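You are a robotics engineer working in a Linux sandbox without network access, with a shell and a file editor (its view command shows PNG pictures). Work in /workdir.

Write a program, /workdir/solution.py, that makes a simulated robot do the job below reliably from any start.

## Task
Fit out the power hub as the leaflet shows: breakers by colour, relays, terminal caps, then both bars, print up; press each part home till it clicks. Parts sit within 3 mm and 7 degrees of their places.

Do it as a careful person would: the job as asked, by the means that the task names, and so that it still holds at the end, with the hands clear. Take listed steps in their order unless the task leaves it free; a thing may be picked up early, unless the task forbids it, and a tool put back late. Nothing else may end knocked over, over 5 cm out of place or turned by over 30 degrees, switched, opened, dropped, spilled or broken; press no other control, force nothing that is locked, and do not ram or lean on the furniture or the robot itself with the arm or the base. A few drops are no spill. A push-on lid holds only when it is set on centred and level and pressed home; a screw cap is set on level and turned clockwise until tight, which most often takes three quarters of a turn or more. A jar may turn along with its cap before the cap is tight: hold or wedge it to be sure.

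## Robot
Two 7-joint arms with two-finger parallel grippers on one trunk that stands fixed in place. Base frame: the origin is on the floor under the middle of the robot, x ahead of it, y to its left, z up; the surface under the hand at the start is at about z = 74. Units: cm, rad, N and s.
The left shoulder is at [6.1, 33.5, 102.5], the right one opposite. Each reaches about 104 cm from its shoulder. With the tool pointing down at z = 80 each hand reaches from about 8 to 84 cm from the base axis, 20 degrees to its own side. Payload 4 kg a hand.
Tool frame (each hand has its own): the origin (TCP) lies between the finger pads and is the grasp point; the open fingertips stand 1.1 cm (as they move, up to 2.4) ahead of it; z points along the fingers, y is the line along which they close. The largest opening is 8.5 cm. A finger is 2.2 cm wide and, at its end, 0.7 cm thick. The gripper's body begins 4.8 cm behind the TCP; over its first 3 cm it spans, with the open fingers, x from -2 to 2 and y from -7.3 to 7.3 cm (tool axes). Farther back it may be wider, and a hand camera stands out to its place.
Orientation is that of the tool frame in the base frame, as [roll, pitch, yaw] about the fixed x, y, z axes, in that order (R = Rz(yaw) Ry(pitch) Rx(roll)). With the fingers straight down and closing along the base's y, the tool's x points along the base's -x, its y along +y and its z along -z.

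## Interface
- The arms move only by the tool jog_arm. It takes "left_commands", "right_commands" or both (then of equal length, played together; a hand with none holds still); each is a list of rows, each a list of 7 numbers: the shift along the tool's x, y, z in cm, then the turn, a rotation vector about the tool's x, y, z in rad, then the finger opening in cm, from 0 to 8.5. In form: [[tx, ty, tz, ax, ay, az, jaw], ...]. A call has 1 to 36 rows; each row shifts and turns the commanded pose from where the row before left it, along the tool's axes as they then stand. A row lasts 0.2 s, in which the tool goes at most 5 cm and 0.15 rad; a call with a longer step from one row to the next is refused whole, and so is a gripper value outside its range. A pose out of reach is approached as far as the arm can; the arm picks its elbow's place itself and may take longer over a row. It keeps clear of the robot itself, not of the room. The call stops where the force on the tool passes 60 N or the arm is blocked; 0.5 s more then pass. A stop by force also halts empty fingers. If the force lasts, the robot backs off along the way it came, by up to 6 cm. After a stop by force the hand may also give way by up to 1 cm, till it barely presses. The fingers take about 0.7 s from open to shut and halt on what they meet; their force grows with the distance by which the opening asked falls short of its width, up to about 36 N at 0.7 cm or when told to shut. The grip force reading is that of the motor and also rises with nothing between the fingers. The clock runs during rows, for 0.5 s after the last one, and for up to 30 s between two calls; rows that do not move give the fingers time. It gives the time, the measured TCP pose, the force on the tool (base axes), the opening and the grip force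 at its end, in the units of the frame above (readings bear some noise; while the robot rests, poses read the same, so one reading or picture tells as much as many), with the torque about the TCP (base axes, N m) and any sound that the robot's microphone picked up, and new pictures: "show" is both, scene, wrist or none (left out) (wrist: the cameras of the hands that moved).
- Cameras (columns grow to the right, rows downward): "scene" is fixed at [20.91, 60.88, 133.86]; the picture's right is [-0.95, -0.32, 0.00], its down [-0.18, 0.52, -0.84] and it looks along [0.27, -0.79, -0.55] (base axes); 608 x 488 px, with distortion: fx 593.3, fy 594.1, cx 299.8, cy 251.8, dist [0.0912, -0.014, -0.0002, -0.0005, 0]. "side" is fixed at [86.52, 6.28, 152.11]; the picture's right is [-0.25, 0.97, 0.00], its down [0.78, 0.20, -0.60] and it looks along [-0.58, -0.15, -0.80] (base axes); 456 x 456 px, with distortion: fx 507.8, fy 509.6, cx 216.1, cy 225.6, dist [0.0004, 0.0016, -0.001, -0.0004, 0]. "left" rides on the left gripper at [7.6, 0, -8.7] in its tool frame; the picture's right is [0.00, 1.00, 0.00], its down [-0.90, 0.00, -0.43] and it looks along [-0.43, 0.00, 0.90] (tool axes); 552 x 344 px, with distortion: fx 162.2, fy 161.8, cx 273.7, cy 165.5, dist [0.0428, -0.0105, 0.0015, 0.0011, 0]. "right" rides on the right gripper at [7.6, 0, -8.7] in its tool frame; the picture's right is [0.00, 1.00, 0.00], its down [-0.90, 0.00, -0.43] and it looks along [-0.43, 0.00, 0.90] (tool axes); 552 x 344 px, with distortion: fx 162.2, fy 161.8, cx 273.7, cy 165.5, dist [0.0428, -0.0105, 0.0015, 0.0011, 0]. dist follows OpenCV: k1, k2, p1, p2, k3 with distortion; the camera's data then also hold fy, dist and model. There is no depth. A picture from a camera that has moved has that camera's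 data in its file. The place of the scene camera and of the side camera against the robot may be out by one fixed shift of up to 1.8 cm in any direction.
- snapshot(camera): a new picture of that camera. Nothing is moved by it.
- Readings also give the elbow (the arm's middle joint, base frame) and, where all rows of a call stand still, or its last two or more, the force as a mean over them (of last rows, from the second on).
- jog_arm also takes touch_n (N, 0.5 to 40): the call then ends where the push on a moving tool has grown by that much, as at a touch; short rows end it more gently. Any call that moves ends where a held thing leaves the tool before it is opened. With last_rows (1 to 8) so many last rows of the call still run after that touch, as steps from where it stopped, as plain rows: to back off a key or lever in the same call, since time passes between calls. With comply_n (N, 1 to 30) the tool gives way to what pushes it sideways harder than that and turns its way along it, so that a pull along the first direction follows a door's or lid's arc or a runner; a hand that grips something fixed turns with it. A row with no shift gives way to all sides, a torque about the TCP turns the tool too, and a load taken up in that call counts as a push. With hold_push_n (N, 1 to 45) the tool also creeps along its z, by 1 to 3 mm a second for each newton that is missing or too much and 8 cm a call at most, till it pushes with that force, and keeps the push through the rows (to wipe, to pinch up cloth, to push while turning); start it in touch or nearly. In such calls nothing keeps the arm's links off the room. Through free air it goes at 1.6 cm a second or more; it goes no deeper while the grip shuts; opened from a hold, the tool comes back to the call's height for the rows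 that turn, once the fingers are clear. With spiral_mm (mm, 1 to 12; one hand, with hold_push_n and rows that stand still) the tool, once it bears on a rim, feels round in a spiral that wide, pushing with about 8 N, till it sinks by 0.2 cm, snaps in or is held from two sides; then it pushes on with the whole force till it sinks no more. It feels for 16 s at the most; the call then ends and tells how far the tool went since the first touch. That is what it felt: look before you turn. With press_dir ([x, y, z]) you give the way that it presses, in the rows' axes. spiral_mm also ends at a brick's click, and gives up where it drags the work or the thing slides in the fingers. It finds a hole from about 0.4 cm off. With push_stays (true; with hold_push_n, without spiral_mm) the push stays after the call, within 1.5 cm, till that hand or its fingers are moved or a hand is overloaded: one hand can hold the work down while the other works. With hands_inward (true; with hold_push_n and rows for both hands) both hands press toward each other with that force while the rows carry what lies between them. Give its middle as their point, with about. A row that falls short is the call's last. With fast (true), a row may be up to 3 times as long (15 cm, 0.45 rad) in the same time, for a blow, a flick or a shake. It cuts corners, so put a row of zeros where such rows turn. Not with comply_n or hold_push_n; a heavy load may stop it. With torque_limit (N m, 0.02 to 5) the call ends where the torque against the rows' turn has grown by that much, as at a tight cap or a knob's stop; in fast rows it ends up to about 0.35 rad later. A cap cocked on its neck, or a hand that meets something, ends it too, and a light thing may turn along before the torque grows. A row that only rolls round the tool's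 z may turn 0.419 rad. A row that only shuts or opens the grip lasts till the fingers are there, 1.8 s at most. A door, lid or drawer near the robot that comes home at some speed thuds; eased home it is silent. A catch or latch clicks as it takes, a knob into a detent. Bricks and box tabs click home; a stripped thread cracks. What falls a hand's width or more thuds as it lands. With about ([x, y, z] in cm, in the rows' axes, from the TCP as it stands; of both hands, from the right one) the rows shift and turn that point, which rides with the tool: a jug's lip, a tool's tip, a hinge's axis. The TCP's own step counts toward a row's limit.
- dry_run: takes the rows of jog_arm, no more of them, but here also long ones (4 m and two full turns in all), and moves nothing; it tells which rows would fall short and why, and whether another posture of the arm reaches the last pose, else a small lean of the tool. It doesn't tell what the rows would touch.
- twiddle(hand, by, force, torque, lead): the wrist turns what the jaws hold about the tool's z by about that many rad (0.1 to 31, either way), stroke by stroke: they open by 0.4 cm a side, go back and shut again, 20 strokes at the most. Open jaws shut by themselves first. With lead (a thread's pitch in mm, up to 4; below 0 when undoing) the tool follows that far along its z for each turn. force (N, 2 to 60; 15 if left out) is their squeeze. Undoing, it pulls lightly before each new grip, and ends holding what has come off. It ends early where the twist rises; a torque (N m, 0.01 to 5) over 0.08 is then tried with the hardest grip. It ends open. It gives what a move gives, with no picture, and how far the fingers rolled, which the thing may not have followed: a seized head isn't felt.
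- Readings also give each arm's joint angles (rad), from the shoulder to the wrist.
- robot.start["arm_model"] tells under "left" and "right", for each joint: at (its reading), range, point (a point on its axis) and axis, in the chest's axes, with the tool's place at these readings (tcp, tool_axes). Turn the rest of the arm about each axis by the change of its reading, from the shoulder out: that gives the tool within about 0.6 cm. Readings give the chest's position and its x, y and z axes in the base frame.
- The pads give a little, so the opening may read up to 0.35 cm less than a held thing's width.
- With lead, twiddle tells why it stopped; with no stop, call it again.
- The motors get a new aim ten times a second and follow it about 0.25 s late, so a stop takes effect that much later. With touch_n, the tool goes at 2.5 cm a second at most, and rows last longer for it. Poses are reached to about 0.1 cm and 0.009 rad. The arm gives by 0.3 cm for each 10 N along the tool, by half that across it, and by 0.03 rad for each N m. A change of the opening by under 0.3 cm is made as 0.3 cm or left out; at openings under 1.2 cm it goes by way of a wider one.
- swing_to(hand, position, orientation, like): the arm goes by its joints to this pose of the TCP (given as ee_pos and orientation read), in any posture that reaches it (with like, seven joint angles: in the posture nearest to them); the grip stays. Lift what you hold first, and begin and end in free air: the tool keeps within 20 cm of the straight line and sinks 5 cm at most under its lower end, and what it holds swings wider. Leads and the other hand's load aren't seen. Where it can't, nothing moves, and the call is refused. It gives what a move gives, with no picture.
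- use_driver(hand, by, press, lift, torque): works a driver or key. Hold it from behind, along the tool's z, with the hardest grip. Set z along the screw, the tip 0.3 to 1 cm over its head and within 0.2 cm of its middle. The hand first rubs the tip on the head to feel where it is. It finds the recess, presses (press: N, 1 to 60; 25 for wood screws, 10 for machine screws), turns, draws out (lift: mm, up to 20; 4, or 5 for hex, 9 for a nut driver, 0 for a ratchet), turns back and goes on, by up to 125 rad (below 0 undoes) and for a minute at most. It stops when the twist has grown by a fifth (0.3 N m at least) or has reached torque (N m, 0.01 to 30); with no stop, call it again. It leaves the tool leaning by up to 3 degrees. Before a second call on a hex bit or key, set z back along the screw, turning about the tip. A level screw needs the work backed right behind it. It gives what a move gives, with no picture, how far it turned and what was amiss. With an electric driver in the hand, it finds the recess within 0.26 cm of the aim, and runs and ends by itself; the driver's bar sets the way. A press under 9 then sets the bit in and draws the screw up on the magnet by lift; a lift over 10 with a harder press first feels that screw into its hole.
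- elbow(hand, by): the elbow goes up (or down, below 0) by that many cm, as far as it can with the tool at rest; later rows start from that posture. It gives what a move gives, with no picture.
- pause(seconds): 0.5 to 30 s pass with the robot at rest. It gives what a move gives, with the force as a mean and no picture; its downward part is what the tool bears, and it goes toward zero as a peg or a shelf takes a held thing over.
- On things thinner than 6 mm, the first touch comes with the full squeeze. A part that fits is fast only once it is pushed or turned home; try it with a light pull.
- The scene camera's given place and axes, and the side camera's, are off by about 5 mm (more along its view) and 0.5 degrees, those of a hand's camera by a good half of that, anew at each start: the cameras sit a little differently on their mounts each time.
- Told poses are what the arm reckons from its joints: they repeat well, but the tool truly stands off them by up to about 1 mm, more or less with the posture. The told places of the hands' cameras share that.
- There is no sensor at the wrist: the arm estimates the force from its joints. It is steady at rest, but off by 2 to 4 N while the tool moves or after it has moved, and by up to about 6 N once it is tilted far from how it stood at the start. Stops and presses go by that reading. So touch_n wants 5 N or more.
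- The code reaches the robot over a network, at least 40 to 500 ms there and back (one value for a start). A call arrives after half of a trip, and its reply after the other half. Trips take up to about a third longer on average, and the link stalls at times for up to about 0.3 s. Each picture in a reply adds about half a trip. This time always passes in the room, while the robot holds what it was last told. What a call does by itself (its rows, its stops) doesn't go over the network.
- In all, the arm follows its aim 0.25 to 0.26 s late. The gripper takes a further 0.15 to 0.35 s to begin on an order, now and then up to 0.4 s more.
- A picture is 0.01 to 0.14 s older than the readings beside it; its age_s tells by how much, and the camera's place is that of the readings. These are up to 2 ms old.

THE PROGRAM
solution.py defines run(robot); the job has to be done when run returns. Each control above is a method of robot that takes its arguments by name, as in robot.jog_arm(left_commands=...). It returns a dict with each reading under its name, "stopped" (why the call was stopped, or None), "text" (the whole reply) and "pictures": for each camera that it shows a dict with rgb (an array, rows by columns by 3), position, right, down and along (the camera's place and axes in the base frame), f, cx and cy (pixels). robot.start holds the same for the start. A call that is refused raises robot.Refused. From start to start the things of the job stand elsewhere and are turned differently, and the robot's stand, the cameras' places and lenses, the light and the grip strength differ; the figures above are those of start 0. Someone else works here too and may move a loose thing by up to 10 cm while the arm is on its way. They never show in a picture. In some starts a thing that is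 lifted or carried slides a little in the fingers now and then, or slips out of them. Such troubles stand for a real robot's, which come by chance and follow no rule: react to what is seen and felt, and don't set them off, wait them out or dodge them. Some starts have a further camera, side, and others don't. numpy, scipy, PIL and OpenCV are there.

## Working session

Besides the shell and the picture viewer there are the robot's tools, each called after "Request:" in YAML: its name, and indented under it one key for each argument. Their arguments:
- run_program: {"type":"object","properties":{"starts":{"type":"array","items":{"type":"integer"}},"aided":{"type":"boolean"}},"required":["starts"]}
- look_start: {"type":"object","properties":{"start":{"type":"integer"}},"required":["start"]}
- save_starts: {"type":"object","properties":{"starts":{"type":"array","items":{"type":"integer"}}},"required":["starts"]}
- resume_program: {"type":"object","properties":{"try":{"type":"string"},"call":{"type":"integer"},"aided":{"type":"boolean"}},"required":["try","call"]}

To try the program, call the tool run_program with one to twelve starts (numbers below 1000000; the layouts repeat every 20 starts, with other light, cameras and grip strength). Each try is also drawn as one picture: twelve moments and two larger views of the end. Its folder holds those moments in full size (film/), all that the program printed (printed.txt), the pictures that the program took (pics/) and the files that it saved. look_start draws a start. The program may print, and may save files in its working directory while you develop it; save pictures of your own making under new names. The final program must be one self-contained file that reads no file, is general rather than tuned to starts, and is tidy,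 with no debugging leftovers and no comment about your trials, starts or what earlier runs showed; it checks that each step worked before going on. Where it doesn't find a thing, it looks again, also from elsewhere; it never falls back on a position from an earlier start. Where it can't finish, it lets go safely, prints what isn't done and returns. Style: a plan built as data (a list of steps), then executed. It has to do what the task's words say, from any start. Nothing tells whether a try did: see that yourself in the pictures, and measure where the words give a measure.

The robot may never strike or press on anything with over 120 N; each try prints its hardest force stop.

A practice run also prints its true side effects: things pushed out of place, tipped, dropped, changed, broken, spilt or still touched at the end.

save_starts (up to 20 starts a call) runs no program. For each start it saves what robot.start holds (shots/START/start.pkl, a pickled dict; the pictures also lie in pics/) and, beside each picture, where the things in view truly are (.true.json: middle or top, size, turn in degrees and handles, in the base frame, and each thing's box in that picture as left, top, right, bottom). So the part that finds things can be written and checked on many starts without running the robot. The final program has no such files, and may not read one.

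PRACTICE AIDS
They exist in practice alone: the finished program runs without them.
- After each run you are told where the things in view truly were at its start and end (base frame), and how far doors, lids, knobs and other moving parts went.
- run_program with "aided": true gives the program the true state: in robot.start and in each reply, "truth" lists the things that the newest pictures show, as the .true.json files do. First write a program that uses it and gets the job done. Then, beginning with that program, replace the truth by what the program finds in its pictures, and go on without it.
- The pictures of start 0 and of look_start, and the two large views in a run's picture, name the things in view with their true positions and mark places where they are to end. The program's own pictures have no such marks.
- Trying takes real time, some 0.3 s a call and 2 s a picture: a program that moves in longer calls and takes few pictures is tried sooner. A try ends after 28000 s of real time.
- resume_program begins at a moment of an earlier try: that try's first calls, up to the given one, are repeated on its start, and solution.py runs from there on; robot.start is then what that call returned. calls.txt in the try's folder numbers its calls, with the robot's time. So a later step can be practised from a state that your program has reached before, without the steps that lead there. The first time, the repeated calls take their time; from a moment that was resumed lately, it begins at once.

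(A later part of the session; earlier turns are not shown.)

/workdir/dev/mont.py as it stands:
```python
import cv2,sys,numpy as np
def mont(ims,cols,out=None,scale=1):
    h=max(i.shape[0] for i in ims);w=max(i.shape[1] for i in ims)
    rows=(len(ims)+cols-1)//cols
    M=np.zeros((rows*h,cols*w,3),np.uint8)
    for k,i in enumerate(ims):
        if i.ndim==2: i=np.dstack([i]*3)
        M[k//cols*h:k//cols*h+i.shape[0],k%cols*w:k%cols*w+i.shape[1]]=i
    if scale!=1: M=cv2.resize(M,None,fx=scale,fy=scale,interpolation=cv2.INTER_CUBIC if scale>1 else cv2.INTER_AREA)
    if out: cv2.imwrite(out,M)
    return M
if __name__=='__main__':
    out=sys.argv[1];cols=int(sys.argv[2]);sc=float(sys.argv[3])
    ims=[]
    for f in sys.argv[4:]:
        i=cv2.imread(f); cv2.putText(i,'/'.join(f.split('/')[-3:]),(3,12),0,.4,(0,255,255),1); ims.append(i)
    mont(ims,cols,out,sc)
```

```bash
cd /workdir; d=$(ls -d runs/* | tail -1); cat $d/printed.txt | grep -v '^left\|^chest'; python3 dev/mont.py v/a.png 3 1 $(ls $d/pics/*right.png | tail -n +2)
```

```text
right go [ 36.4 -27.3  84. ] err [-0.05 -0.06  0.03] [-0.     0.004  0.003] F [0.3, 0.3, -0.3] gap 2.63 0.0 t 5.2 None
right go [ 36.4 -27.3  78.9] err [ 0.08  0.01 -0.04] [ 0.004 -0.002 -0.006] F [1.7, 0.7, 0.9] gap 2.63 0.1 t 7.0 None
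right go [ 36.4 -27.3  78.9] err [-0.02  0.   -0.05] [-0.005 -0.005  0.003] F [0.8, -0.3, 0.3] gap 0.89 36.0 t 8.9 None
right go [ 36.4 -27.3  79.1] err [0.03 0.02 0.  ] [-0.     0.006  0.004] F [0.1, 1.1, 0.8] gap 0.89 35.3 t 10.3 None
right go [ 36.4 -27.3  79.4] err [-0.01  0.    0.  ] [ 0.003 -0.004 -0.006] F [2.2, 1.9, 0.7] gap 0.89 35.9 t 11.5 None
right go [ 36.4 -27.3  79.8] err [ 0.02  0.01 -0.01] [ 0.003 -0.004  0.003] F [0.7, 0.5, 0.4] gap 0.89 35.7 t 12.7 None
right go [ 36.4 -27.3  80.5] err [-0.02  0.03  0.03] [-0.007  0.002  0.003] F [0.9, 1.2, 0.6] gap 0.89 35.8 t 13.8 None
right go [ 36.4 -27.3  86. ] err [ 0.01 -0.04  0.01] [ 0.     0.006 -0.005] F [1.1, 0.1, -1.2] gap 0.89 36.0 t 15.2 None
('green breaker', [36.4, -27.4, 83.6], 0.0, 1, [81.9, 85.3])
right go [ 49.5 -14.6  86. ] err [ 0.   -0.01  0.07] [ 0.    -0.005 -0.002] F [0.8, 1.8, 0.5] gap 0.89 35.3 t 18.8 None
('green breaker', [49.5, -14.6, 83.6], 90.0, 0, [81.9, 85.3])
right go [ 49.5 -14.6  81.5] err [-0.05  0.03 -0.06] [0.    0.    0.006] F [0.6, 0.5, 0.5] gap 0.89 35.5 t 20.4 None
('green breaker', [49.5, -14.6, 79.0], 90.0, 0, [77.3, 80.7])
[49.49, -14.58, 81.36] [1.33, 1.1, 0.46] [-0.19, 0.36, 0.07] 0.89 None [] ('green breaker', [49.5, -14.6, 78.9], 90.0, 0, [77.2, 80.6])
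[49.49, -14.59, 81.24] [2.27, 1.14, 1.31] [-0.27, 0.48, 0.02] 0.89 None [] ('green breaker', [49.5, -14.6, 78.8], 90.0, 0, [77.1, 80.5])
[49.5, -14.55, 81.02] [0.47, 1.19, 0.81] [-0.05, 0.14, -0.04] 0.89 None [] ('green breaker', [49.5, -14.6, 78.6], 90.0, 0, [76.9, 80.3])
[49.51, -14.53, 80.97] [2.06, 1.6, 1.4] [-0.17, 0.37, -0.11] 0.89 None [] ('green breaker', [49.5, -14.5, 78.5], 90.0, 0, [76.8, 80.2])
[49.51, -14.54, 80.97] [1.08, 2.5, 4.33] [-0.21, 0.41, -0.12] 0.89 None [] ('green breaker', [49.5, -14.5, 78.5], 90.0, 0, [76.8, 80.2])
[49.51, -14.53, 80.95] [0.71, 2.34, 6.17] [-0.26, 0.43, -0.15] 0.89 None [] ('green breaker', [49.5, -14.5, 78.5], 90.0, 0, [76.8, 80.2])
[49.52, -14.52, 80.93] [-0.25, 1.93, 10.05] [-0.41, 0.44, -0.17] 0.89 None [] ('green breaker', [49.5, -14.5, 78.5], 90.0, 0, [76.8, 80.2])
[49.52, -14.52, 80.92] [0.96, 2.22, 11.88] [-0.46, 0.39, -0.16] 0.89 None [] ('green breaker', [49.5, -14.5, 78.5], 90.0, 1, [76.7, 80.2])
[49.53, -14.49, 80.89] [0.59, 2.02, 13.63] [-0.44, 0.43, -0.17] 0.89 None [] ('green breaker', [49.5, -14.5, 78.4], 90.0, 1, [76.7, 80.1])
[49.53, -14.48, 80.85] [-0.12, 1.74, 17.01] [-0.57, 0.46, -0.15] 0.89 None [] ('green breaker', [49.5, -14.5, 78.4], 90.0, 1, [76.7, 80.1])
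[49.55, -14.48, 80.5] [0.15, 2.41, 12.87] [-0.49, 0.19, -0.01] 0.93 None [] ('green breaker', [49.5, -14.5, 78.0], 90.0, 1, [76.3, 79.7])
[49.52, -14.49, 80.36] [-0.47, 2.2, 14.56] [-0.58, 0.11, -0.01] 0.93 None [] ('green breaker', [49.5, -14.5, 77.9], 90.0, 2, [76.2, 79.6])
[49.54, -14.47, 80.29] [-1.21, 2.03, 15.58] [-0.56, 0.03, -0.02] 0.93 None [] ('green breaker', [49.5, -14.5, 77.8], 90.0, 2, [76.1, 79.5])
[49.54, -14.47, 80.26] [-1.78, 1.72, 18.79] [-0.63, 0.18, 0.04] 0.93 None [] ('green breaker', [49.5, -14.5, 77.8], 90.0, 2, [76.1, 79.5])
[49.54, -14.47, 80.26] [-2.37, 1.33, 21.32] [-0.64, 0.14, 0.0] 0.93 None [] ('green breaker', [49.5, -14.5, 77.8], 90.0, 2, [76.1, 79.5])
[49.54, -14.47, 80.25] [-3.19, 0.74, 25.0] [-0.65, 0.02, -0.11] 0.93 None [] ('green breaker', [49.5, -14.5, 77.8], 90.0, 2, [76.1, 79.5])
[49.48, -14.49, 80.19] [-2.82, 0.22, 25.21] [-0.78, 0.34, 0.08] 0.89 None ['heard: snap'] ('green breaker', [49.5, -14.6, 77.7], 90.0, 2, [76.0, 79.5])
[49.48, -14.49, 80.19] [-4.85, -0.89, 28.51] [-0.73, 0.36, 0.06] 0.89 None [] ('green breaker', [49.5, -14.6, 77.7], 90.0, 2, [76.0, 79.5])
[49.48, -14.49, 80.19] [-5.31, -1.22, 30.56] [-0.89, 0.33, 0.13] 0.89 None [] ('green breaker', [49.5, -14.6, 77.7], 90.0, 2, [76.0, 79.4])
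[49.48, -14.49, 80.18] [-6.87, -1.32, 34.79] [-0.94, 0.19, -0.03] 0.89 None [] ('green breaker', [49.5, -14.6, 77.7], 90.0, 2, [76.0, 79.4])
[49.48, -14.49, 80.18] [-7.25, -1.62, 36.94] [-1.01, 0.97, 0.4] 0.89 None [] ('green breaker', [49.5, -14.6, 77.7], 90.0, 2, [76.0, 79.4])
[49.47, -14.49, 80.16] [-7.31, -1.93, 40.7] [-0.68, 0.87, 0.15] 0.89 None [] ('green breaker', [49.5, -14.6, 77.7], 90.0, 2, [76.0, 79.4])
dict_keys(['stopped', 'text', 'clock', 'left_ee_pos', 'left_orientation', 'left_contact_force', 'left_mean force', 'left_ft_torque', 'left_finger_gap', 'left_gripper_force', 'left_joint angles', 'left_elbow', 'right_ee_pos', 'right_orientation', 'right_contact_force', 'right_mean force', 'right_ft_torque', 'right_finger_gap', 'right_gripper_force', 'right_joint angles', 'right_elbow', "right joints allow a turn about the tool's z of", 'chest position', 'chest axes', 'truth', 'pictures'])
clock: 49.4
right_ee_pos: [49.47, -14.49, 80.16]
right_orientation: [-3.119, 0.004, -3.138]
right_contact_force: [-5.8, -2.1, 33.4]
right_mean force: [-6.13, 0.07, 30.65]
right_ft_torque: [-0.81, 0.8, 0.23]
right_finger_gap: 0.89
right_gripper_force: 35.9
right_joint angles: [-0.12, 0.92, -0.916, 1.712, 0.885, 0.991, 1.998]
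right_elbow: [38.8, -37.8, 128.4]
right joints allow a turn about the tool's z of: [6.283, -1.222]
clock: 51.6
right_ee_pos: [49.48, -14.01, 80.15]
right_orientation: [-3.113, 0.004, -3.138]
right_contact_force: [1.7, 8.3, -1.2]
right_mean force: [1.6, 6.59, -0.47]
right_ft_torque: [-0.35, 0.11, -0.05]
right_finger_gap: 1.63
right_gripper_force: 0.1
right_joint angles: [-0.105, 0.92, -0.913, 1.705, 0.883, 0.997, 1.99]
right_elbow: [38.91, -37.3, 128.4]
right joints allow a turn about the tool's z of: [6.283, -1.222]
right go [ 49.5 -14.6  86. ] err [ 0.04 -0.78 -1.45] [0.028 0.005 0.001] F [1.8, 0.1, 0.8] gap 1.78 0.1 t 53.5 None
('green breaker', [49.5, -14.6, 77.8], 90.0, 0, [76.1, 79.5])
```

View /workdir/v/a.png

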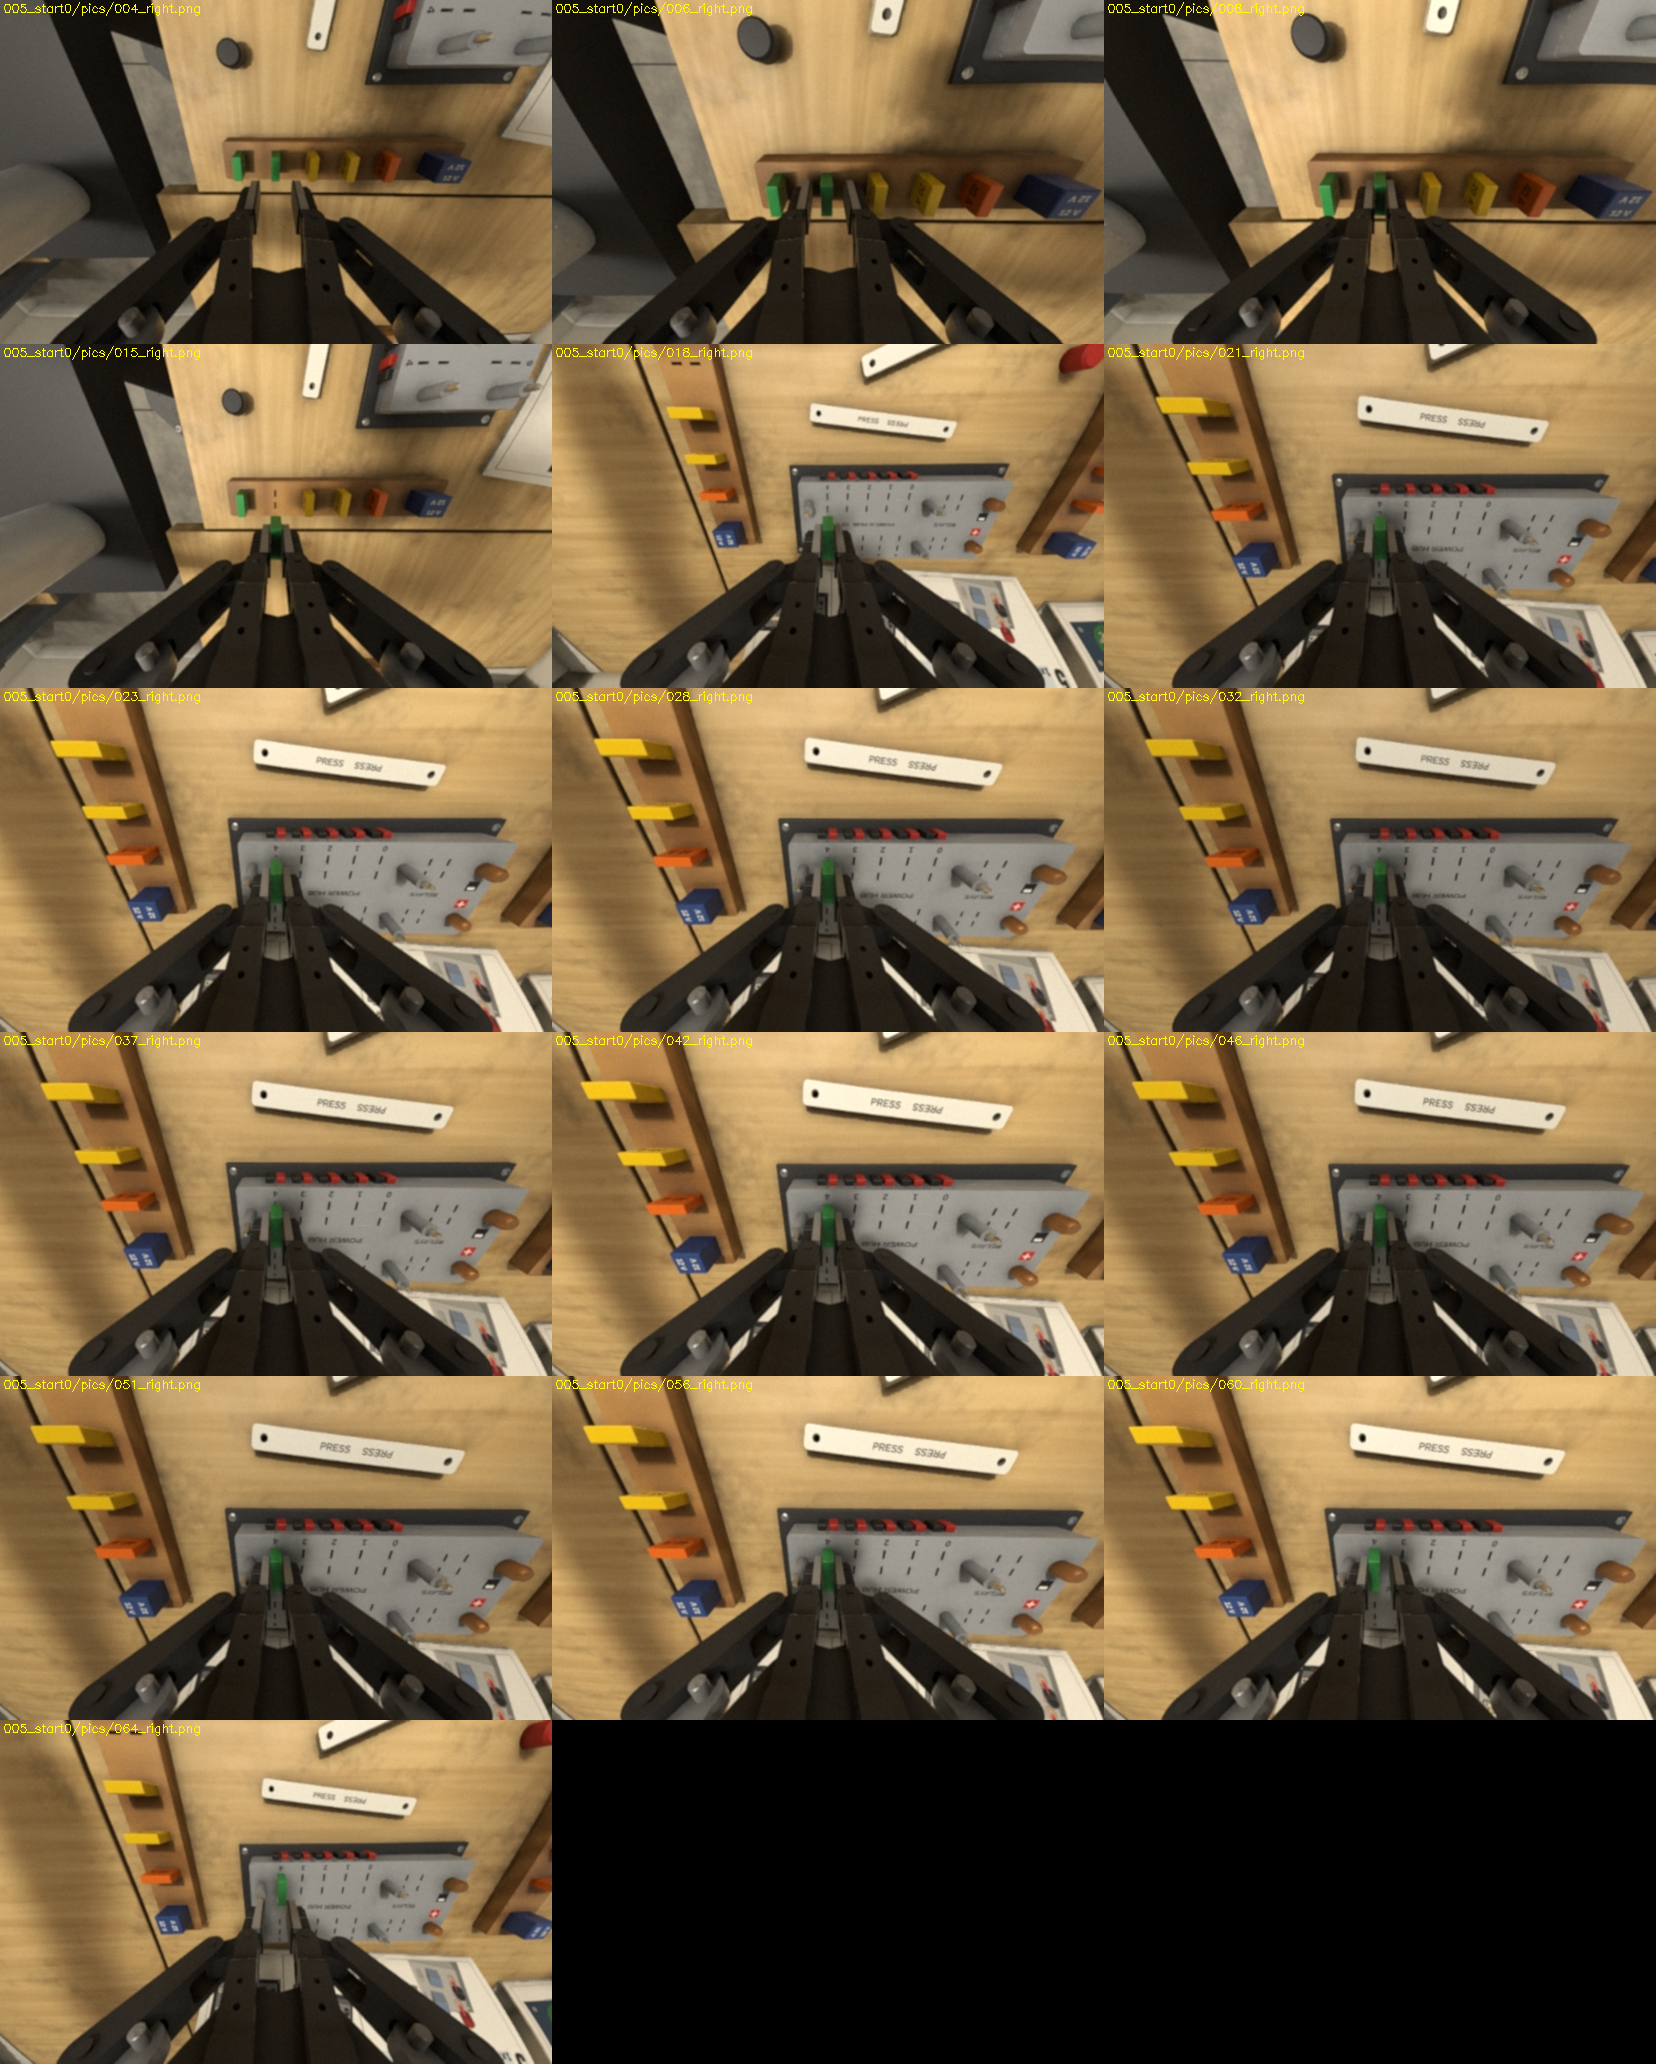

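```bash
cd /workdir; cat > dev/base.py <<'E'
import numpy as np, cv2, json, pickle, time
from scipy.spatial.transform import Rotation as Rot
def down(yaw=0.0,pitch=0.0):
    return Rot.from_euler('z',yaw).as_matrix()@Rot.from_euler('y',-pitch).as_matrix()@np.diag([-1.,1,-1])
class Bot:
    def __init__(s,robot):
        s.r=robot; s.last=robot.start; s.jaw={'left':8.5,'right':8.5}; s.cmd={h:s.pose(h) for h in s.jaw}
    def pose(s,h):
        return np.array(s.last[h+'_ee_pos'],float),Rot.from_euler('xyz',s.last[h+'_orientation']).as_matrix()
    def sync(s,h): s.cmd[h]=s.pose(h)
    def rows(s,p0,R0,p,R,jaw,step=4.5,turn=0.14):
        rv=Rot.from_matrix(R0.T@R).as_rotvec(); d=np.array(p)-p0
        n=int(max(1,np.ceil(np.linalg.norm(d)/step),np.ceil(np.linalg.norm(rv)/turn)))
        out=[]
        for i in range(n):
            Ri=R0@Rot.from_rotvec(rv*i/n).as_matrix()
            out.append([*(Ri.T@d/n),*(rv/n),jaw])
        return [[float(x) for x in r] for r in out]
    def jog(s,h,rows,**k):
        s.last=s.r.jog_arm(**{h+'_commands':rows},**k); return s.last
    def go(s,h,p,R=None,jaw=None,step=4.5,hold=0,say=False,**k):
        p0,R0=s.cmd[h]; p=np.array(p,float)
        if R is None: R=R0
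        if jaw is not None: s.jaw[h]=jaw
        rows=s.rows(p0,R0,p,R,s.jaw[h],step)+[[0,0,0,0,0,0,s.jaw[h]]]*hold
        while rows:
            s.jog(h,rows[:36],**k); rows=rows[36:]
        s.cmd[h]=(p,R); l=s.last
        if say: s.say(h)
        return l
    def say(s,h,tag=''):
        q,Q=s.pose(h); p,R=s.cmd[h]; l=s.last
        print(tag,h[0],np.round(p,2),'err',np.round(q-p,2),np.round(Rot.from_matrix(Q@R.T).as_rotvec(),3),'F',l.get(h+'_mean force',l[h+'_contact_force']),'gap',l[h+'_finger_gap'],l['stopped'] or '',extra(l) or '')
    def snap(s,c):
        return s.r.snapshot(camera=c)
def near(truth,p):
    t=min(truth,key=lambda t:np.linalg.norm(np.array(t['centre'])-p)); return t['name'],t['centre'],t['yaw'],t['tilt']
def extra(l):
    return [x for x in l['text'].split('\n') if not x.startswith(('left_','right_','chest','clock','left joints','right joints'))]
E
cat dev/base.py > solution.py; cat >> solution.py <<'E'
def run(robot):
    b=Bot(robot); h='right'
    b.go('left',[44,30,106],down())
    R=down(0)
    # finger profile against the post at (49.5,-16.8)
    b.go(h,[49.5,-14.0,88],R,jaw=0,hold=4)
    for z in (82.9,82.4,81.9,81.4,80.9,80.4,79.9):
        b.go(h,[49.5,-14.0,z],R,hold=2); f0=b.last[h+'_mean force']
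        b.go(h,[49.5,-16.3,z],R,hold=2,step=0.5); b.say(h,'profile')
        b.go(h,[49.5,-14.0,z],R,hold=2)
    b.go(h,[49.5,-9.8,81],R,hold=2); b.go(h,[49.5,-9.8,78.8],R,hold=2,step=.3); b.say(h,'tip on top')
    b.go(h,[49.5,-9.8,88],R,hold=2)
    R=down(-np.pi/2)
    b.go(h,[32.4,-27.3,86],R,jaw=2.4,hold=3)
    b.go(h,[32.4,-27.3,79.5],R,hold=2,step=2)
    b.go(h,[32.4,-27.3,79.5],R,jaw=0,hold=5,say=True)
    b.go(h,[32.4,-27.3,86],R,hold=2,step=2)
    R=down(0)
    b.go(h,[49.5,-9.8,86],R,hold=2,say=True); print(near(b.snap(h)['truth'],b.pose(h)[0]))
    for dx,dy,dw in [(0,0,0),(0,.06,0),(0,-.06,0),(0,.12,0),(0,-.12,0),(0,.18,0),(0,-.18,0),(0,.25,0),(0,-.25,0),(0,.35,0),(.1,0,0),(-.1,0,0),(.2,0,0),(-.2,0,0),(.3,0,0),(-.3,0,0),(0,0,.05),(0,0,.1),(0,0,0)]:
        R=down(dw)
        b.go(h,[49.5+dx,-9.8+dy,82.2],R,hold=2); e=b.pose(h)[0]-[49.5,-9.8,0]
        b.go(h,[49.5+dx,-9.8+dy,81.05],R,hold=3,step=.2); b.say(h,f'{dx},{dy},{dw} {e[:2].round(2)}')
        b.go(h,[49.5+dx,-9.8+dy,82.2],R,hold=2)
    print(near(b.snap(h)['truth'],b.pose(h)[0]))
    l=b.go(h,[49.5,-9.8,81.7],R,hold=2)
    l=b.jog(h,[[0,0,0,0,0,0,0]]*10,hold_push_n=35); b.say(h,'push')
    l=b.jog(h,[[0,0,0,0,0,0,0]]*3); b.say(h,'after')
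    l=b.jog(h,[[0,0,0,0,0,0,1.4]]*3); b.say(h,'open')
    l=b.jog(h,[[0,0,-3,0,0,0,1.4]]); b.say(h,'up3');print(near(b.snap(h)['truth'],b.pose(h)[0]))
E
```

```text
(no output)
```

Request:
run_program:
  starts: [0]
  aided: true

```text
start 0: the program ran to its end; ended at 153 s after 96 calls; force stops 0; side effects: none; picture: runs/006_start0/film.png
truly, at the start (base frame, cm): relay middle [55.6, 17.1, 76.5], turned 1.0 degrees; relay middle [54.0, -27.3, 76.5], turned 0.0 degrees; orange breaker middle [46.0, 16.9, 76.4], turned 1.0 degrees; green breaker middle [36.4, -27.3, 76.4], turned 0.0 degrees; orange breaker middle [34.0, 16.7, 76.4], turned 1.0 degrees; yellow breaker middle [44.4, -27.3, 76.4], turned 0.0 degrees; green breaker middle [32.4, -27.3, 76.4], turned 0.0 degrees; yellow breaker middle [38.0, 16.8, 76.4], turned 1.0 degrees; orange breaker middle [48.4, -27.3, 76.4], turned 0.0 degrees; green breaker middle [42.0, 16.9, 76.4], turned 1.0 degrees; orange breaker middle [50.0, 17.0, 76.4], turned 1.0 degrees; yellow breaker middle [40.4, -27.3, 76.4], turned 0.0 degrees; black terminal cap middle [32.1, -16.9, 75.0], turned 157.0 degrees; retaining bar middle [33.6, -3.8, 74.5], turned -70.0 degrees; red terminal cap middle [35.6, 9.2, 75.0], turned -86.0 degrees; retaining bar middle [40.9, -8.6, 74.5], turned -97.0 degrees
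truly, at the end (base frame, cm): relay middle [55.6, 17.1, 76.5], turned 1.0 degrees; relay middle [53.9, -27.3, 76.5], turned 0.0 degrees; orange breaker middle [46.0, 16.9, 76.4], turned 1.0 degrees; green breaker middle [36.3, -27.3, 76.4], turned 0.0 degrees; orange breaker middle [34.0, 16.7, 76.4], turned 1.0 degrees; yellow breaker middle [44.3, -27.3, 76.4], turned 0.0 degrees; green breaker middle [49.5, -9.8, 77.7], turned 90.0 degrees; yellow breaker middle [38.0, 16.8, 76.4], turned 1.0 degrees; orange breaker middle [48.3, -27.3, 76.4], turned 0.0 degrees; green breaker middle [42.0, 16.9, 76.4], turned 1.0 degrees; orange breaker middle [50.0, 17.0, 76.4], turned 1.0 degrees; yellow breaker middle [40.3, -27.3, 76.4], turned 0.0 degrees; black terminal cap middle [32.1, -16.9, 75.0], turned 157.0 degrees; retaining bar middle [33.6, -3.8, 74.5], turned -70.0 degrees; red terminal cap middle [35.6, 9.2, 75.0], turned -86.0 degrees; retaining bar middle [40.9, -8.6, 74.5], turned -97.0 degrees
89  
0,0.12,0 [-0.01  0.05] r [49.5  -9.68 81.05] err [ 0.   -0.07 -0.05] [-0.004  0.002 -0.003] F [1.05, -0.7, 0.52] gap 0.89  
0,-0.12,0 [ 0.02 -0.11] r [49.5  -9.92 81.05] err [-0.02  0.08 -0.02] [0.    0.002 0.   ] F [0.48, 3.33, 2.21] gap 0.89  
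0,0.18,0 [0.   0.11] r [49.5  -9.62 81.05] err [-0.03 -0.11  0.04] [-0.007  0.001 -0.002] F [1.49, -1.52, 1.91] gap 0.89  
0,-0.18,0 [-0.04 -0.23] r [49.5  -9.98 81.05] err [ 0.03 -0.01  0.95] [-0.007  0.005  0.001] F [-1.73, -3.31, 18.7] gap 0.89  
0,0.25,0 [-0.04  0.25] r [49.5  -9.55 81.05] err [0.03 0.   0.96] [-0.006  0.004 -0.001] F [-0.94, -3.59, 18.59] gap 0.89  
0,-0.25,0 [ 0.01 -0.3 ] r [ 49.5  -10.05  81.05] err [ 0.02 -0.01  0.95] [-0.006  0.002 -0.001] F [-2.04, -2.76, 18.85] gap 0.89  
0,0.35,0 [0.   0.32] r [49.5  -9.45 81.05] err [ 0.01 -0.01  0.97] [-0.006  0.002 -0.002] F [-1.68, -3.11, 18.1] gap 0.89  
0.1,0,0 [ 0.04 -0.02] r [49.6  -9.8  81.05] err [-0.03 -0.01  0.04] [-0.002  0.002 -0.002] F [1.05, 0.44, 0.44] gap 0.89  
-0.1,0,0 [-0.07 -0.05] r [49.4  -9.8  81.05] err [ 0.04 -0.01  0.09] [-0.002 -0.003 -0.002] F [4.03, 1.12, 1.17] gap 0.89  
0.2,0,0 [ 0.13 -0.07] r [49.7  -9.8  81.05] err [-0.13 -0.02  0.03] [-0.002  0.005 -0.001] F [-1.84, 1.6, 2.74] gap 0.89  
-0.2,0,0 [-0.21 -0.07] r [49.3  -9.8  81.05] err [ 0.12 -0.04  0.21] [-0.    -0.007 -0.002] F [4.6, 0.93, 2.02] gap 0.89  
0.3,0,0 [0.28 0.  ] r [49.8  -9.8  81.05] err [-0.01  0.    0.98] [-0.008  0.002 -0.   ] F [-2.77, -2.55, 17.59] gap 0.89  
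-0.3,0,0 [-0.33 -0.06] r [49.2  -9.8  81.05] err [-0.03  0.01  0.96] [-0.007  0.002 -0.   ] F [-2.07, -1.7, 18.55] gap 0.89  
0,0,0.05 [-0.04  0.  ] r [49.5  -9.8  81.05] err [-0.01  0.03  0.72] [-0.001 -0.004 -0.008] F [-1.07, 0.39, 10.74] gap 0.93  
0,0,0.1 [-0.09  0.01] r [49.5  -9.8  81.05] err [-0.06  0.04  0.87] [-0.004 -0.    -0.005] F [-2.89, -0.36, 17.3] gap 0.89  
0,0,0 [-0.04 -0.06] r [49.5  -9.8  81.05] err [-0.02  0.01  0.12] [-0.004  0.    -0.002] F [1.93, 1.6, 0.3] gap 0.89  
('green breaker', [49.5, -9.9, 79.2], 90.0, 0)
push r [49.5 -9.8 81.7] err [-0.03  0.04 -0.9 ] [-0.004 -0.005 -0.002] F [-4.97, -2.47, 25.7] gap 0.89  
after r [49.5 -9.8 81.7] err [-0.03  0.04 -0.91] [-0.004 -0.005 -0.002] F [-7.3, -3.62, 35.02] gap 0.89  
open r [49.5 -9.8 81.7] err [ 0.01  0.05 -0.91] [-0.004 -0.005 -0.002] F [0.92, 0.21, 2.39] gap 1.41  
up3 r [49.5 -9.8 81.7] err [-0.03 -0.05  0.44] [-0.001 -0.     0.   ] F [1.5, 1.0, 0.2] gap 1.41  
('green breaker', [49.5, -9.8, 77.7], 90.0, 0)
```

```bash
cd /workdir; d=$(ls -d runs/* | tail -1); cat $d/printed.txt
```

```text
profile r [ 49.5 -16.3  82.9] err [-0.05 -0.07  0.03] [-0.006  0.002 -0.004] F [0.91, 1.31, 0.3] gap 0.0  
profile r [ 49.5 -16.3  82.4] err [-0.11  0.35 -0.01] [0.007 0.002 0.   ] F [1.84, 4.88, -0.65] gap 0.0  
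profile r [ 49.5 -16.3  81.9] err [-0.1   0.79  0.13] [0.012 0.002 0.004] F [-0.08, 13.12, 0.2] gap 0.0  
profile r [ 49.5 -16.3  81.4] err [-0.06  1.02 -0.03] [0.018 0.    0.006] F [1.23, 15.61, -2.94] gap 0.0  
profile r [ 49.5 -16.3  80.9] err [-0.07  1.22  0.11] [ 0.023 -0.003  0.011] F [2.39, 18.23, -3.45] gap 0.0  
profile r [ 49.5 -16.3  80.4] err [-0.06  1.31  0.02] [ 0.022 -0.002  0.011] F [2.35, 21.0, -4.0] gap 0.0  
profile r [ 49.5 -16.3  79.9] err [-0.02  1.33  0.01] [ 0.02  -0.002  0.011] F [4.98, 22.38, -3.82] gap 0.0  
tip on top r [49.5 -9.8 78.8] err [-0.07 -0.06  0.8 ] [-0.004  0.    -0.001] F [-2.12, -2.0, 18.1] gap 0.0  
 r [ 32.4 -27.3  79.5] err [-0.07 -0.05  0.01] [0.004 0.002 0.001] F [2.42, 0.1, 0.39] gap 0.89  
 r [49.5 -9.8 86. ] err [ 0.   -0.04 -0.13] [-0.006  0.002 -0.002] F [1.11, 1.05, 1.25] gap 0.89  
('green breaker', [49.5, -9.9, 82.8], 90.0, 0)
0,0,0 [-0.08 -0.05] r [49.5  -9.8  81.05] err [-0.03  0.   -0.05] [-0.006  0.002 -0.002] F [-0.37, 2.41, 1.02] gap 0.89  
0,0.06,0 [-0.04 -0.03] r [49.5  -9.74 81.05] err [-0.03 -0.03 -0.05] [-0.006  0.002 -0.002] F [-0.13, 1.12, 1.37] gap 0.89  
0,-0.06,0 [-0.01 -0.08] r [49.5  -9.86 81.05] err [-0.03  0.02 -0.01] [0.002 0.002 0.   ] F [0.12, 4.55, 2.46] gap 0.89  
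0,0.12,0 [-0.01  0.05] r [49.5  -9.68 81.05] err [ 0.   -0.07 -0.05] [-0.004  0.002 -0.003] F [1.05, -0.7, 0.52] gap 0.89  
0,-0.12,0 [ 0.02 -0.11] r [49.5  -9.92 81.05] err [-0.02  0.08 -0.02] [0.    0.002 0.   ] F [0.48, 3.33, 2.21] gap 0.89  
0,0.18,0 [0.   0.11] r [49.5  -9.62 81.05] err [-0.03 -0.11  0.04] [-0.007  0.001 -0.002] F [1.49, -1.52, 1.91] gap 0.89  
0,-0.18,0 [-0.04 -0.23] r [49.5  -9.98 81.05] err [ 0.03 -0.01  0.95] [-0.007  0.005  0.001] F [-1.73, -3.31, 18.7] gap 0.89  
0,0.25,0 [-0.04  0.25] r [49.5  -9.55 81.05] err [0.03 0.   0.96] [-0.006  0.004 -0.001] F [-0.94, -3.59, 18.59] gap 0.89  
0,-0.25,0 [ 0.01 -0.3 ] r [ 49.5  -10.05  81.05] err [ 0.02 -0.01  0.95] [-0.006  0.002 -0.001] F [-2.04, -2.76, 18.85] gap 0.89  
0,0.35,0 [0.   0.32] r [49.5  -9.45 81.05] err [ 0.01 -0.01  0.97] [-0.006  0.002 -0.002] F [-1.68, -3.11, 18.1] gap 0.89  
0.1,0,0 [ 0.04 -0.02] r [49.6  -9.8  81.05] err [-0.03 -0.01  0.04] [-0.002  0.002 -0.002] F [1.05, 0.44, 0.44] gap 0.89  
-0.1,0,0 [-0.07 -0.05] r [49.4  -9.8  81.05] err [ 0.04 -0.01  0.09] [-0.002 -0.003 -0.002] F [4.03, 1.12, 1.17] gap 0.89  
0.2,0,0 [ 0.13 -0.07] r [49.7  -9.8  81.05] err [-0.13 -0.02  0.03] [-0.002  0.005 -0.001] F [-1.84, 1.6, 2.74] gap 0.89  
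-0.2,0,0 [-0.21 -0.07] r [49.3  -9.8  81.05] err [ 0.12 -0.04  0.21] [-0.    -0.007 -0.002] F [4.6, 0.93, 2.02] gap 0.89  
0.3,0,0 [0.28 0.  ] r [49.8  -9.8  81.05] err [-0.01  0.    0.98] [-0.008  0.002 -0.   ] F [-2.77, -2.55, 17.59] gap 0.89  
-0.3,0,0 [-0.33 -0.06] r [49.2  -9.8  81.05] err [-0.03  0.01  0.96] [-0.007  0.002 -0.   ] F [-2.07, -1.7, 18.55] gap 0.89  
0,0,0.05 [-0.04  0.  ] r [49.5  -9.8  81.05] err [-0.01  0.03  0.72] [-0.001 -0.004 -0.008] F [-1.07, 0.39, 10.74] gap 0.93  
0,0,0.1 [-0.09  0.01] r [49.5  -9.8  81.05] err [-0.06  0.04  0.87] [-0.004 -0.    -0.005] F [-2.89, -0.36, 17.3] gap 0.89  
0,0,0 [-0.04 -0.06] r [49.5  -9.8  81.05] err [-0.02  0.01  0.12] [-0.004  0.    -0.002] F [1.93, 1.6, 0.3] gap 0.89  
('green breaker', [49.5, -9.9, 79.2], 90.0, 0)
push r [49.5 -9.8 81.7] err [-0.03  0.04 -0.9 ] [-0.004 -0.005 -0.002] F [-4.97, -2.47, 25.7] gap 0.89  
after r [49.5 -9.8 81.7] err [-0.03  0.04 -0.91] [-0.004 -0.005 -0.002] F [-7.3, -3.62, 35.02] gap 0.89  
open r [49.5 -9.8 81.7] err [ 0.01  0.05 -0.91] [-0.004 -0.005 -0.002] F [0.92, 0.21, 2.39] gap 1.41  
up3 r [49.5 -9.8 81.7] err [-0.03 -0.05  0.44] [-0.001 -0.     0.   ] F [1.5, 1.0, 0.2] gap 1.41  
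('green breaker', [49.5, -9.8, 77.7], 90.0, 0)
```

```bash
cd /workdir; tail -12 runs/006_start0/calls.txt; cat dev/base.py > solution.py; cat >> solution.py <<'E'
def run(robot):
    b=Bot(robot); h='right'; b.jaw[h]=0
    R=down(0); b.say(h,'start')
    for z in (81.2,81.0,80.9,80.8,80.7,80.6,80.5,80.4,80.3,80.2,80.0,79.8,79.6,79.4,79.2,80.0,80.8,81.0,81.2,81.4,81.6,81.8,82.0,82.3,82.6):
        b.go(h,[49.5,-9.8,z],R,hold=3); b.say(h)
    print(near(b.snap(h)['truth'],b.pose(h)[0]))
    b.go(h,[49.5,-9.8,81.7],R,hold=3); b.say(h)
    l=b.jog(h,[[0,0,0,0,0,0,0]]*10,hold_push_n=35); print([x for x in l['text'].split('\n') if not x.startswith('left')], [k for k in l if not k.startswith(('left','right'))])
    for z in (82.2,82.4,82.6,82.8,83,83.3,83.6):
        b.go(h,[49.5,-9.8,z],R,hold=3); b.say(h)
E
```

```text
85 139.2 s jog_arm
86 140.4 s jog_arm
87 141.6 s jog_arm
88 144.0 s jog_arm
89 145.2 s jog_arm
90 145.3 s snapshot
91 146.6 s jog_arm
92 149.2 s jog_arm
93 150.4 s jog_arm
94 152.3 s jog_arm
95 153.1 s jog_arm
96 153.2 s snapshot
```

Request:
resume_program:
  try: "runs/006_start0"
  call: 91
  aided: true

```text
start 0: the program ran to its end; ended at 196 s after 35 calls; force stops 0; side effects: hub breaker is still touched; picture: runs/007_start0/film.png
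truly, at the start (base frame, cm): relay middle [55.6, 17.1, 76.5], turned 1.0 degrees; relay middle [54.0, -27.3, 76.5], turned 0.0 degrees; orange breaker middle [46.0, 16.9, 76.4], turned 1.0 degrees; green breaker middle [36.4, -27.3, 76.4], turned 0.0 degrees; orange breaker middle [34.0, 16.7, 76.4], turned 1.0 degrees; yellow breaker middle [44.4, -27.3, 76.4], turned 0.0 degrees; green breaker middle [32.4, -27.3, 76.4], turned 0.0 degrees; yellow breaker middle [38.0, 16.8, 76.4], turned 1.0 degrees; orange breaker middle [48.4, -27.3, 76.4], turned 0.0 degrees; green breaker middle [42.0, 16.9, 76.4], turned 1.0 degrees; orange breaker middle [50.0, 17.0, 76.4], turned 1.0 degrees; yellow breaker middle [40.4, -27.3, 76.4], turned 0.0 degrees; black terminal cap middle [32.1, -16.9, 75.0], turned 157.0 degrees; retaining bar middle [33.6, -3.8, 74.5], turned -70.0 degrees; red terminal cap middle [35.6, 9.2, 75.0], turned -86.0 degrees; retaining bar middle [40.9, -8.6, 74.5], turned -97.0 degrees
truly, at the end (base frame, cm): relay middle [55.6, 17.1, 76.5], turned 1.0 degrees; relay middle [53.9, -27.3, 76.5], turned 0.0 degrees; orange breaker middle [46.0, 16.9, 76.4], turned 1.0 degrees; green breaker middle [36.3, -27.3, 76.4], turned 0.0 degrees; orange breaker middle [34.0, 16.7, 76.4], turned 1.0 degrees; yellow breaker middle [44.3, -27.3, 76.4], turned 0.0 degrees; green breaker middle [49.5, -9.8, 77.7], turned 90.0 degrees; yellow breaker middle [38.0, 16.8, 76.4], turned 1.0 degrees; orange breaker middle [48.3, -27.3, 76.4], turned 0.0 degrees; green breaker middle [42.0, 16.9, 76.4], turned 1.0 degrees; orange breaker middle [50.0, 17.0, 76.4], turned 1.0 degrees; yellow breaker middle [40.3, -27.3, 76.4], turned 0.0 degrees; black terminal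 cap middle [32.1, -16.9, 75.0], turned 157.0 degrees; retaining bar middle [33.6, -3.8, 74.5], turned -70.0 degrees; red terminal cap middle [35.6, 9.2, 75.0], turned -86.0 degrees; retaining bar middle [40.9, -8.6, 74.5], turned -97.0 degrees
 
 r [49.5 -9.8 80. ] err [0.01 0.05 0.79] [ 0.006 -0.003 -0.001] F [-1.71, -0.28, 16.59] gap 0.89  
 r [49.5 -9.8 80.8] err [-0.02 -0.01  0.  ] [ 0.007  0.002 -0.002] F [2.24, 2.81, 0.34] gap 0.89  
 r [49.5 -9.8 81. ] err [ 0.01 -0.01 -0.02] [ 0.006  0.003 -0.002] F [1.69, 1.73, -0.97] gap 0.89  
 r [49.5 -9.8 81.2] err [ 0.   -0.02  0.  ] [ 0.006  0.003 -0.002] F [0.41, 0.5, 0.62] gap 0.89  
 r [49.5 -9.8 81.4] err [ 0.01 -0.01 -0.01] [ 0.006  0.003 -0.002] F [1.93, 0.8, -0.9] gap 0.89  
 r [49.5 -9.8 81.6] err [ 0.   -0.01  0.01] [ 0.006  0.003 -0.002] F [1.98, 1.04, -0.28] gap 0.89  
 r [49.5 -9.8 81.8] err [-0.02 -0.02  0.  ] [ 0.006  0.003 -0.002] F [0.39, -0.09, -0.84] gap 0.89  
 r [49.5 -9.8 82. ] err [-0.05 -0.03  0.02] [ 0.006  0.003 -0.002] F [1.26, 0.47, 0.48] gap 0.89  
 r [49.5 -9.8 82.3] err [-0.09 -0.05  0.04] [ 0.006  0.003 -0.002] F [-0.1, 0.24, -0.03] gap 0.89  
 r [49.5 -9.8 82.6] err [-0.03 -0.03 -0.02] [ 0.006  0.003 -0.002] F [1.22, 0.69, 1.29] gap 0.89  
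('green breaker', [49.4, -9.8, 79.5], 90.0, 0)
 r [49.5 -9.8 81.7] err [-0.02 -0.05  0.05] [ 0.006  0.002 -0.002] F [0.8, 0.23, 2.13] gap 0.89  
['clock: 185.7', 'right_ee_pos: [49.47, -9.79, 80.77]', 'right_orientation: [3.14, 0.004, 3.14]', 'right_contact_force: [-5.7, -4.0, 34.1]', 'right_mean force: [-3.45, -2.47, 25.84]', 'right_ft_torque: [-0.35, 0.21, -0.14]', 'right_finger_gap: 0.89', 'right_gripper_force: 35.2', 'right_joint angles: [-0.031, 0.932, -0.916, 1.642, 0.853, 1.011, 1.965]', 'right_elbow: [39.5, -34.81, 127.89]', "right joints allow a turn about the tool's z of: [6.283, -1.222]", 'chest position: [-0.06, -0.01, 102.49]', 'chest axes: [[1.0, 0.0, 0.0007], [0.0, 1.0, 0.0], [-0.0007, 0.0, 1.0]]'] ['stopped', 'text', 'clock', 'chest position', 'chest axes', 'truth', 'pictures']
 r [49.5 -9.8 82.2] err [-0.04  0.02 -1.44] [ 0.004 -0.007 -0.002] F [-2.24, -2.76, 25.98] gap 0.89  
 r [49.5 -9.8 82.4] err [-0.03  0.04 -1.64] [ 0.004 -0.009  0.001] F [-1.8, -2.0, 23.05] gap 0.89  
 r [49.5 -9.8 82.6] err [-0.03  0.05 -1.85] [ 0.006 -0.009  0.001] F [-0.79, -1.54, 18.4] gap 0.89  
 r [49.5 -9.8 82.8] err [-0.03  0.05 -2.05] [ 0.004 -0.009  0.001] F [0.15, -0.17, 13.23] gap 0.89  
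 r [49.5 -9.8 83. ] err [-0.02  0.05 -2.24] [ 0.006 -0.007  0.001] F [0.91, 1.27, 9.18] gap 0.89  
 r [49.5 -9.8 83.3] err [-0.03  0.03 -2.54] [ 0.006 -0.005 -0.001] F [2.51, 1.35, 3.9] gap 0.89  
 r [49.5 -9.8 83.6] err [-0.03 -0.02 -2.82] [ 0.006 -0.004 -0.001] F [4.5, 1.96, -0.49] gap 0.89
```

```bash
cd /workdir; d=$(ls -d runs/* | tail -1); head -28 $d/printed.txt
```

```text
start r [49.52 -9.81 81.79] err [0. 0. 0.] [0. 0. 0.] F [2.45, 0.47, 1.19] gap 0.89  
 r [49.5 -9.8 81.2] err [-0.01 -0.03 -0.04] [ 0.006  0.004 -0.002] F [0.46, 1.27, 1.13] gap 0.89  
 r [49.5 -9.8 81. ] err [ 0.   -0.04  0.09] [ 0.006  0.004 -0.002] F [0.78, 1.08, 1.49] gap 0.89  
 r [49.5 -9.8 80.9] err [-0.02 -0.03  0.08] [ 0.006  0.004 -0.002] F [1.85, 0.76, 1.38] gap 0.89  
 r [49.5 -9.8 80.8] err [-0.01 -0.04  0.06] [ 0.006  0.004 -0.002] F [0.33, 1.01, -0.23] gap 0.89  
 r [49.5 -9.8 80.7] err [ 0.01 -0.03  0.11] [ 0.006  0.004 -0.002] F [1.91, -0.13, 1.71] gap 0.89  
 r [49.5 -9.8 80.6] err [-0.02 -0.03  0.2 ] [ 0.004  0.002 -0.002] F [1.04, -0.65, 5.05] gap 0.89  
 r [49.5 -9.8 80.5] err [-0.01 -0.02  0.3 ] [ 0.004  0.002 -0.002] F [0.72, -0.91, 7.01] gap 0.89  
 r [49.5 -9.8 80.4] err [-0.01 -0.01  0.4 ] [ 0.004  0.002 -0.004] F [2.1, -0.62, 8.37] gap 0.89  
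 r [49.5 -9.8 80.3] err [-0.01  0.    0.5 ] [ 0.004  0.002 -0.004] F [1.62, -0.87, 10.37] gap 0.89  
 r [49.5 -9.8 80.2] err [-0.01  0.02  0.6 ] [ 0.004  0.002 -0.004] F [1.68, -0.73, 12.58] gap 0.89  
 r [49.5 -9.8 80. ] err [0.   0.06 0.81] [ 0.004 -0.    -0.003] F [0.03, -1.39, 16.35] gap 0.89  
 r [49.5 -9.8 79.8] err [0.   0.05 1.01] [ 0.005 -0.    -0.003] F [-1.2, -0.79, 20.35] gap 0.89  
 r [49.5 -9.8 79.6] err [0.   0.05 1.2 ] [ 0.005 -0.002 -0.003] F [-3.13, -1.45, 24.64] gap 0.89  
 r [49.5 -9.8 79.4] err [0.   0.05 1.4 ] [ 0.006 -0.003 -0.001] F [-3.12, -3.17, 28.52] gap 0.89  
 r [49.5 -9.8 79.2] err [0.   0.06 1.59] [ 0.006 -0.005 -0.001] F [-4.02, -3.93, 32.43] gap 0.89  
 r [49.5 -9.8 80. ] err [0.01 0.05 0.79] [ 0.006 -0.003 -0.001] F [-1.71, -0.28, 16.59] gap 0.89  
 r [49.5 -9.8 80.8] err [-0.02 -0.01  0.  ] [ 0.007  0.002 -0.002] F [2.24, 2.81, 0.34] gap 0.89  
 r [49.5 -9.8 81. ] err [ 0.01 -0.01 -0.02] [ 0.006  0.003 -0.002] F [1.69, 1.73, -0.97] gap 0.89  
 r [49.5 -9.8 81.2] err [ 0.   -0.02  0.  ] [ 0.006  0.003 -0.002] F [0.41, 0.5, 0.62] gap 0.89  
 r [49.5 -9.8 81.4] err [ 0.01 -0.01 -0.01] [ 0.006  0.003 -0.002] F [1.93, 0.8, -0.9] gap 0.89  
 r [49.5 -9.8 81.6] err [ 0.   -0.01  0.01] [ 0.006  0.003 -0.002] F [1.98, 1.04, -0.28] gap 0.89  
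 r [49.5 -9.8 81.8] err [-0.02 -0.02  0.  ] [ 0.006  0.003 -0.002] F [0.39, -0.09, -0.84] gap 0.89  
 r [49.5 -9.8 82. ] err [-0.05 -0.03  0.02] [ 0.006  0.003 -0.002] F [1.26, 0.47, 0.48] gap 0.89  
 r [49.5 -9.8 82.3] err [-0.09 -0.05  0.04] [ 0.006  0.003 -0.002] F [-0.1, 0.24, -0.03] gap 0.89  
 r [49.5 -9.8 82.6] err [-0.03 -0.03 -0.02] [ 0.006  0.003 -0.002] F [1.22, 0.69, 1.29] gap 0.89  
('green breaker', [49.4, -9.8, 79.5], 90.0, 0)
 r [49.5 -9.8 81.7] err [-0.02 -0.05  0.05] [ 0.006  0.002 -0.002] F [0.8, 0.23, 2.13] gap 0.89  
```

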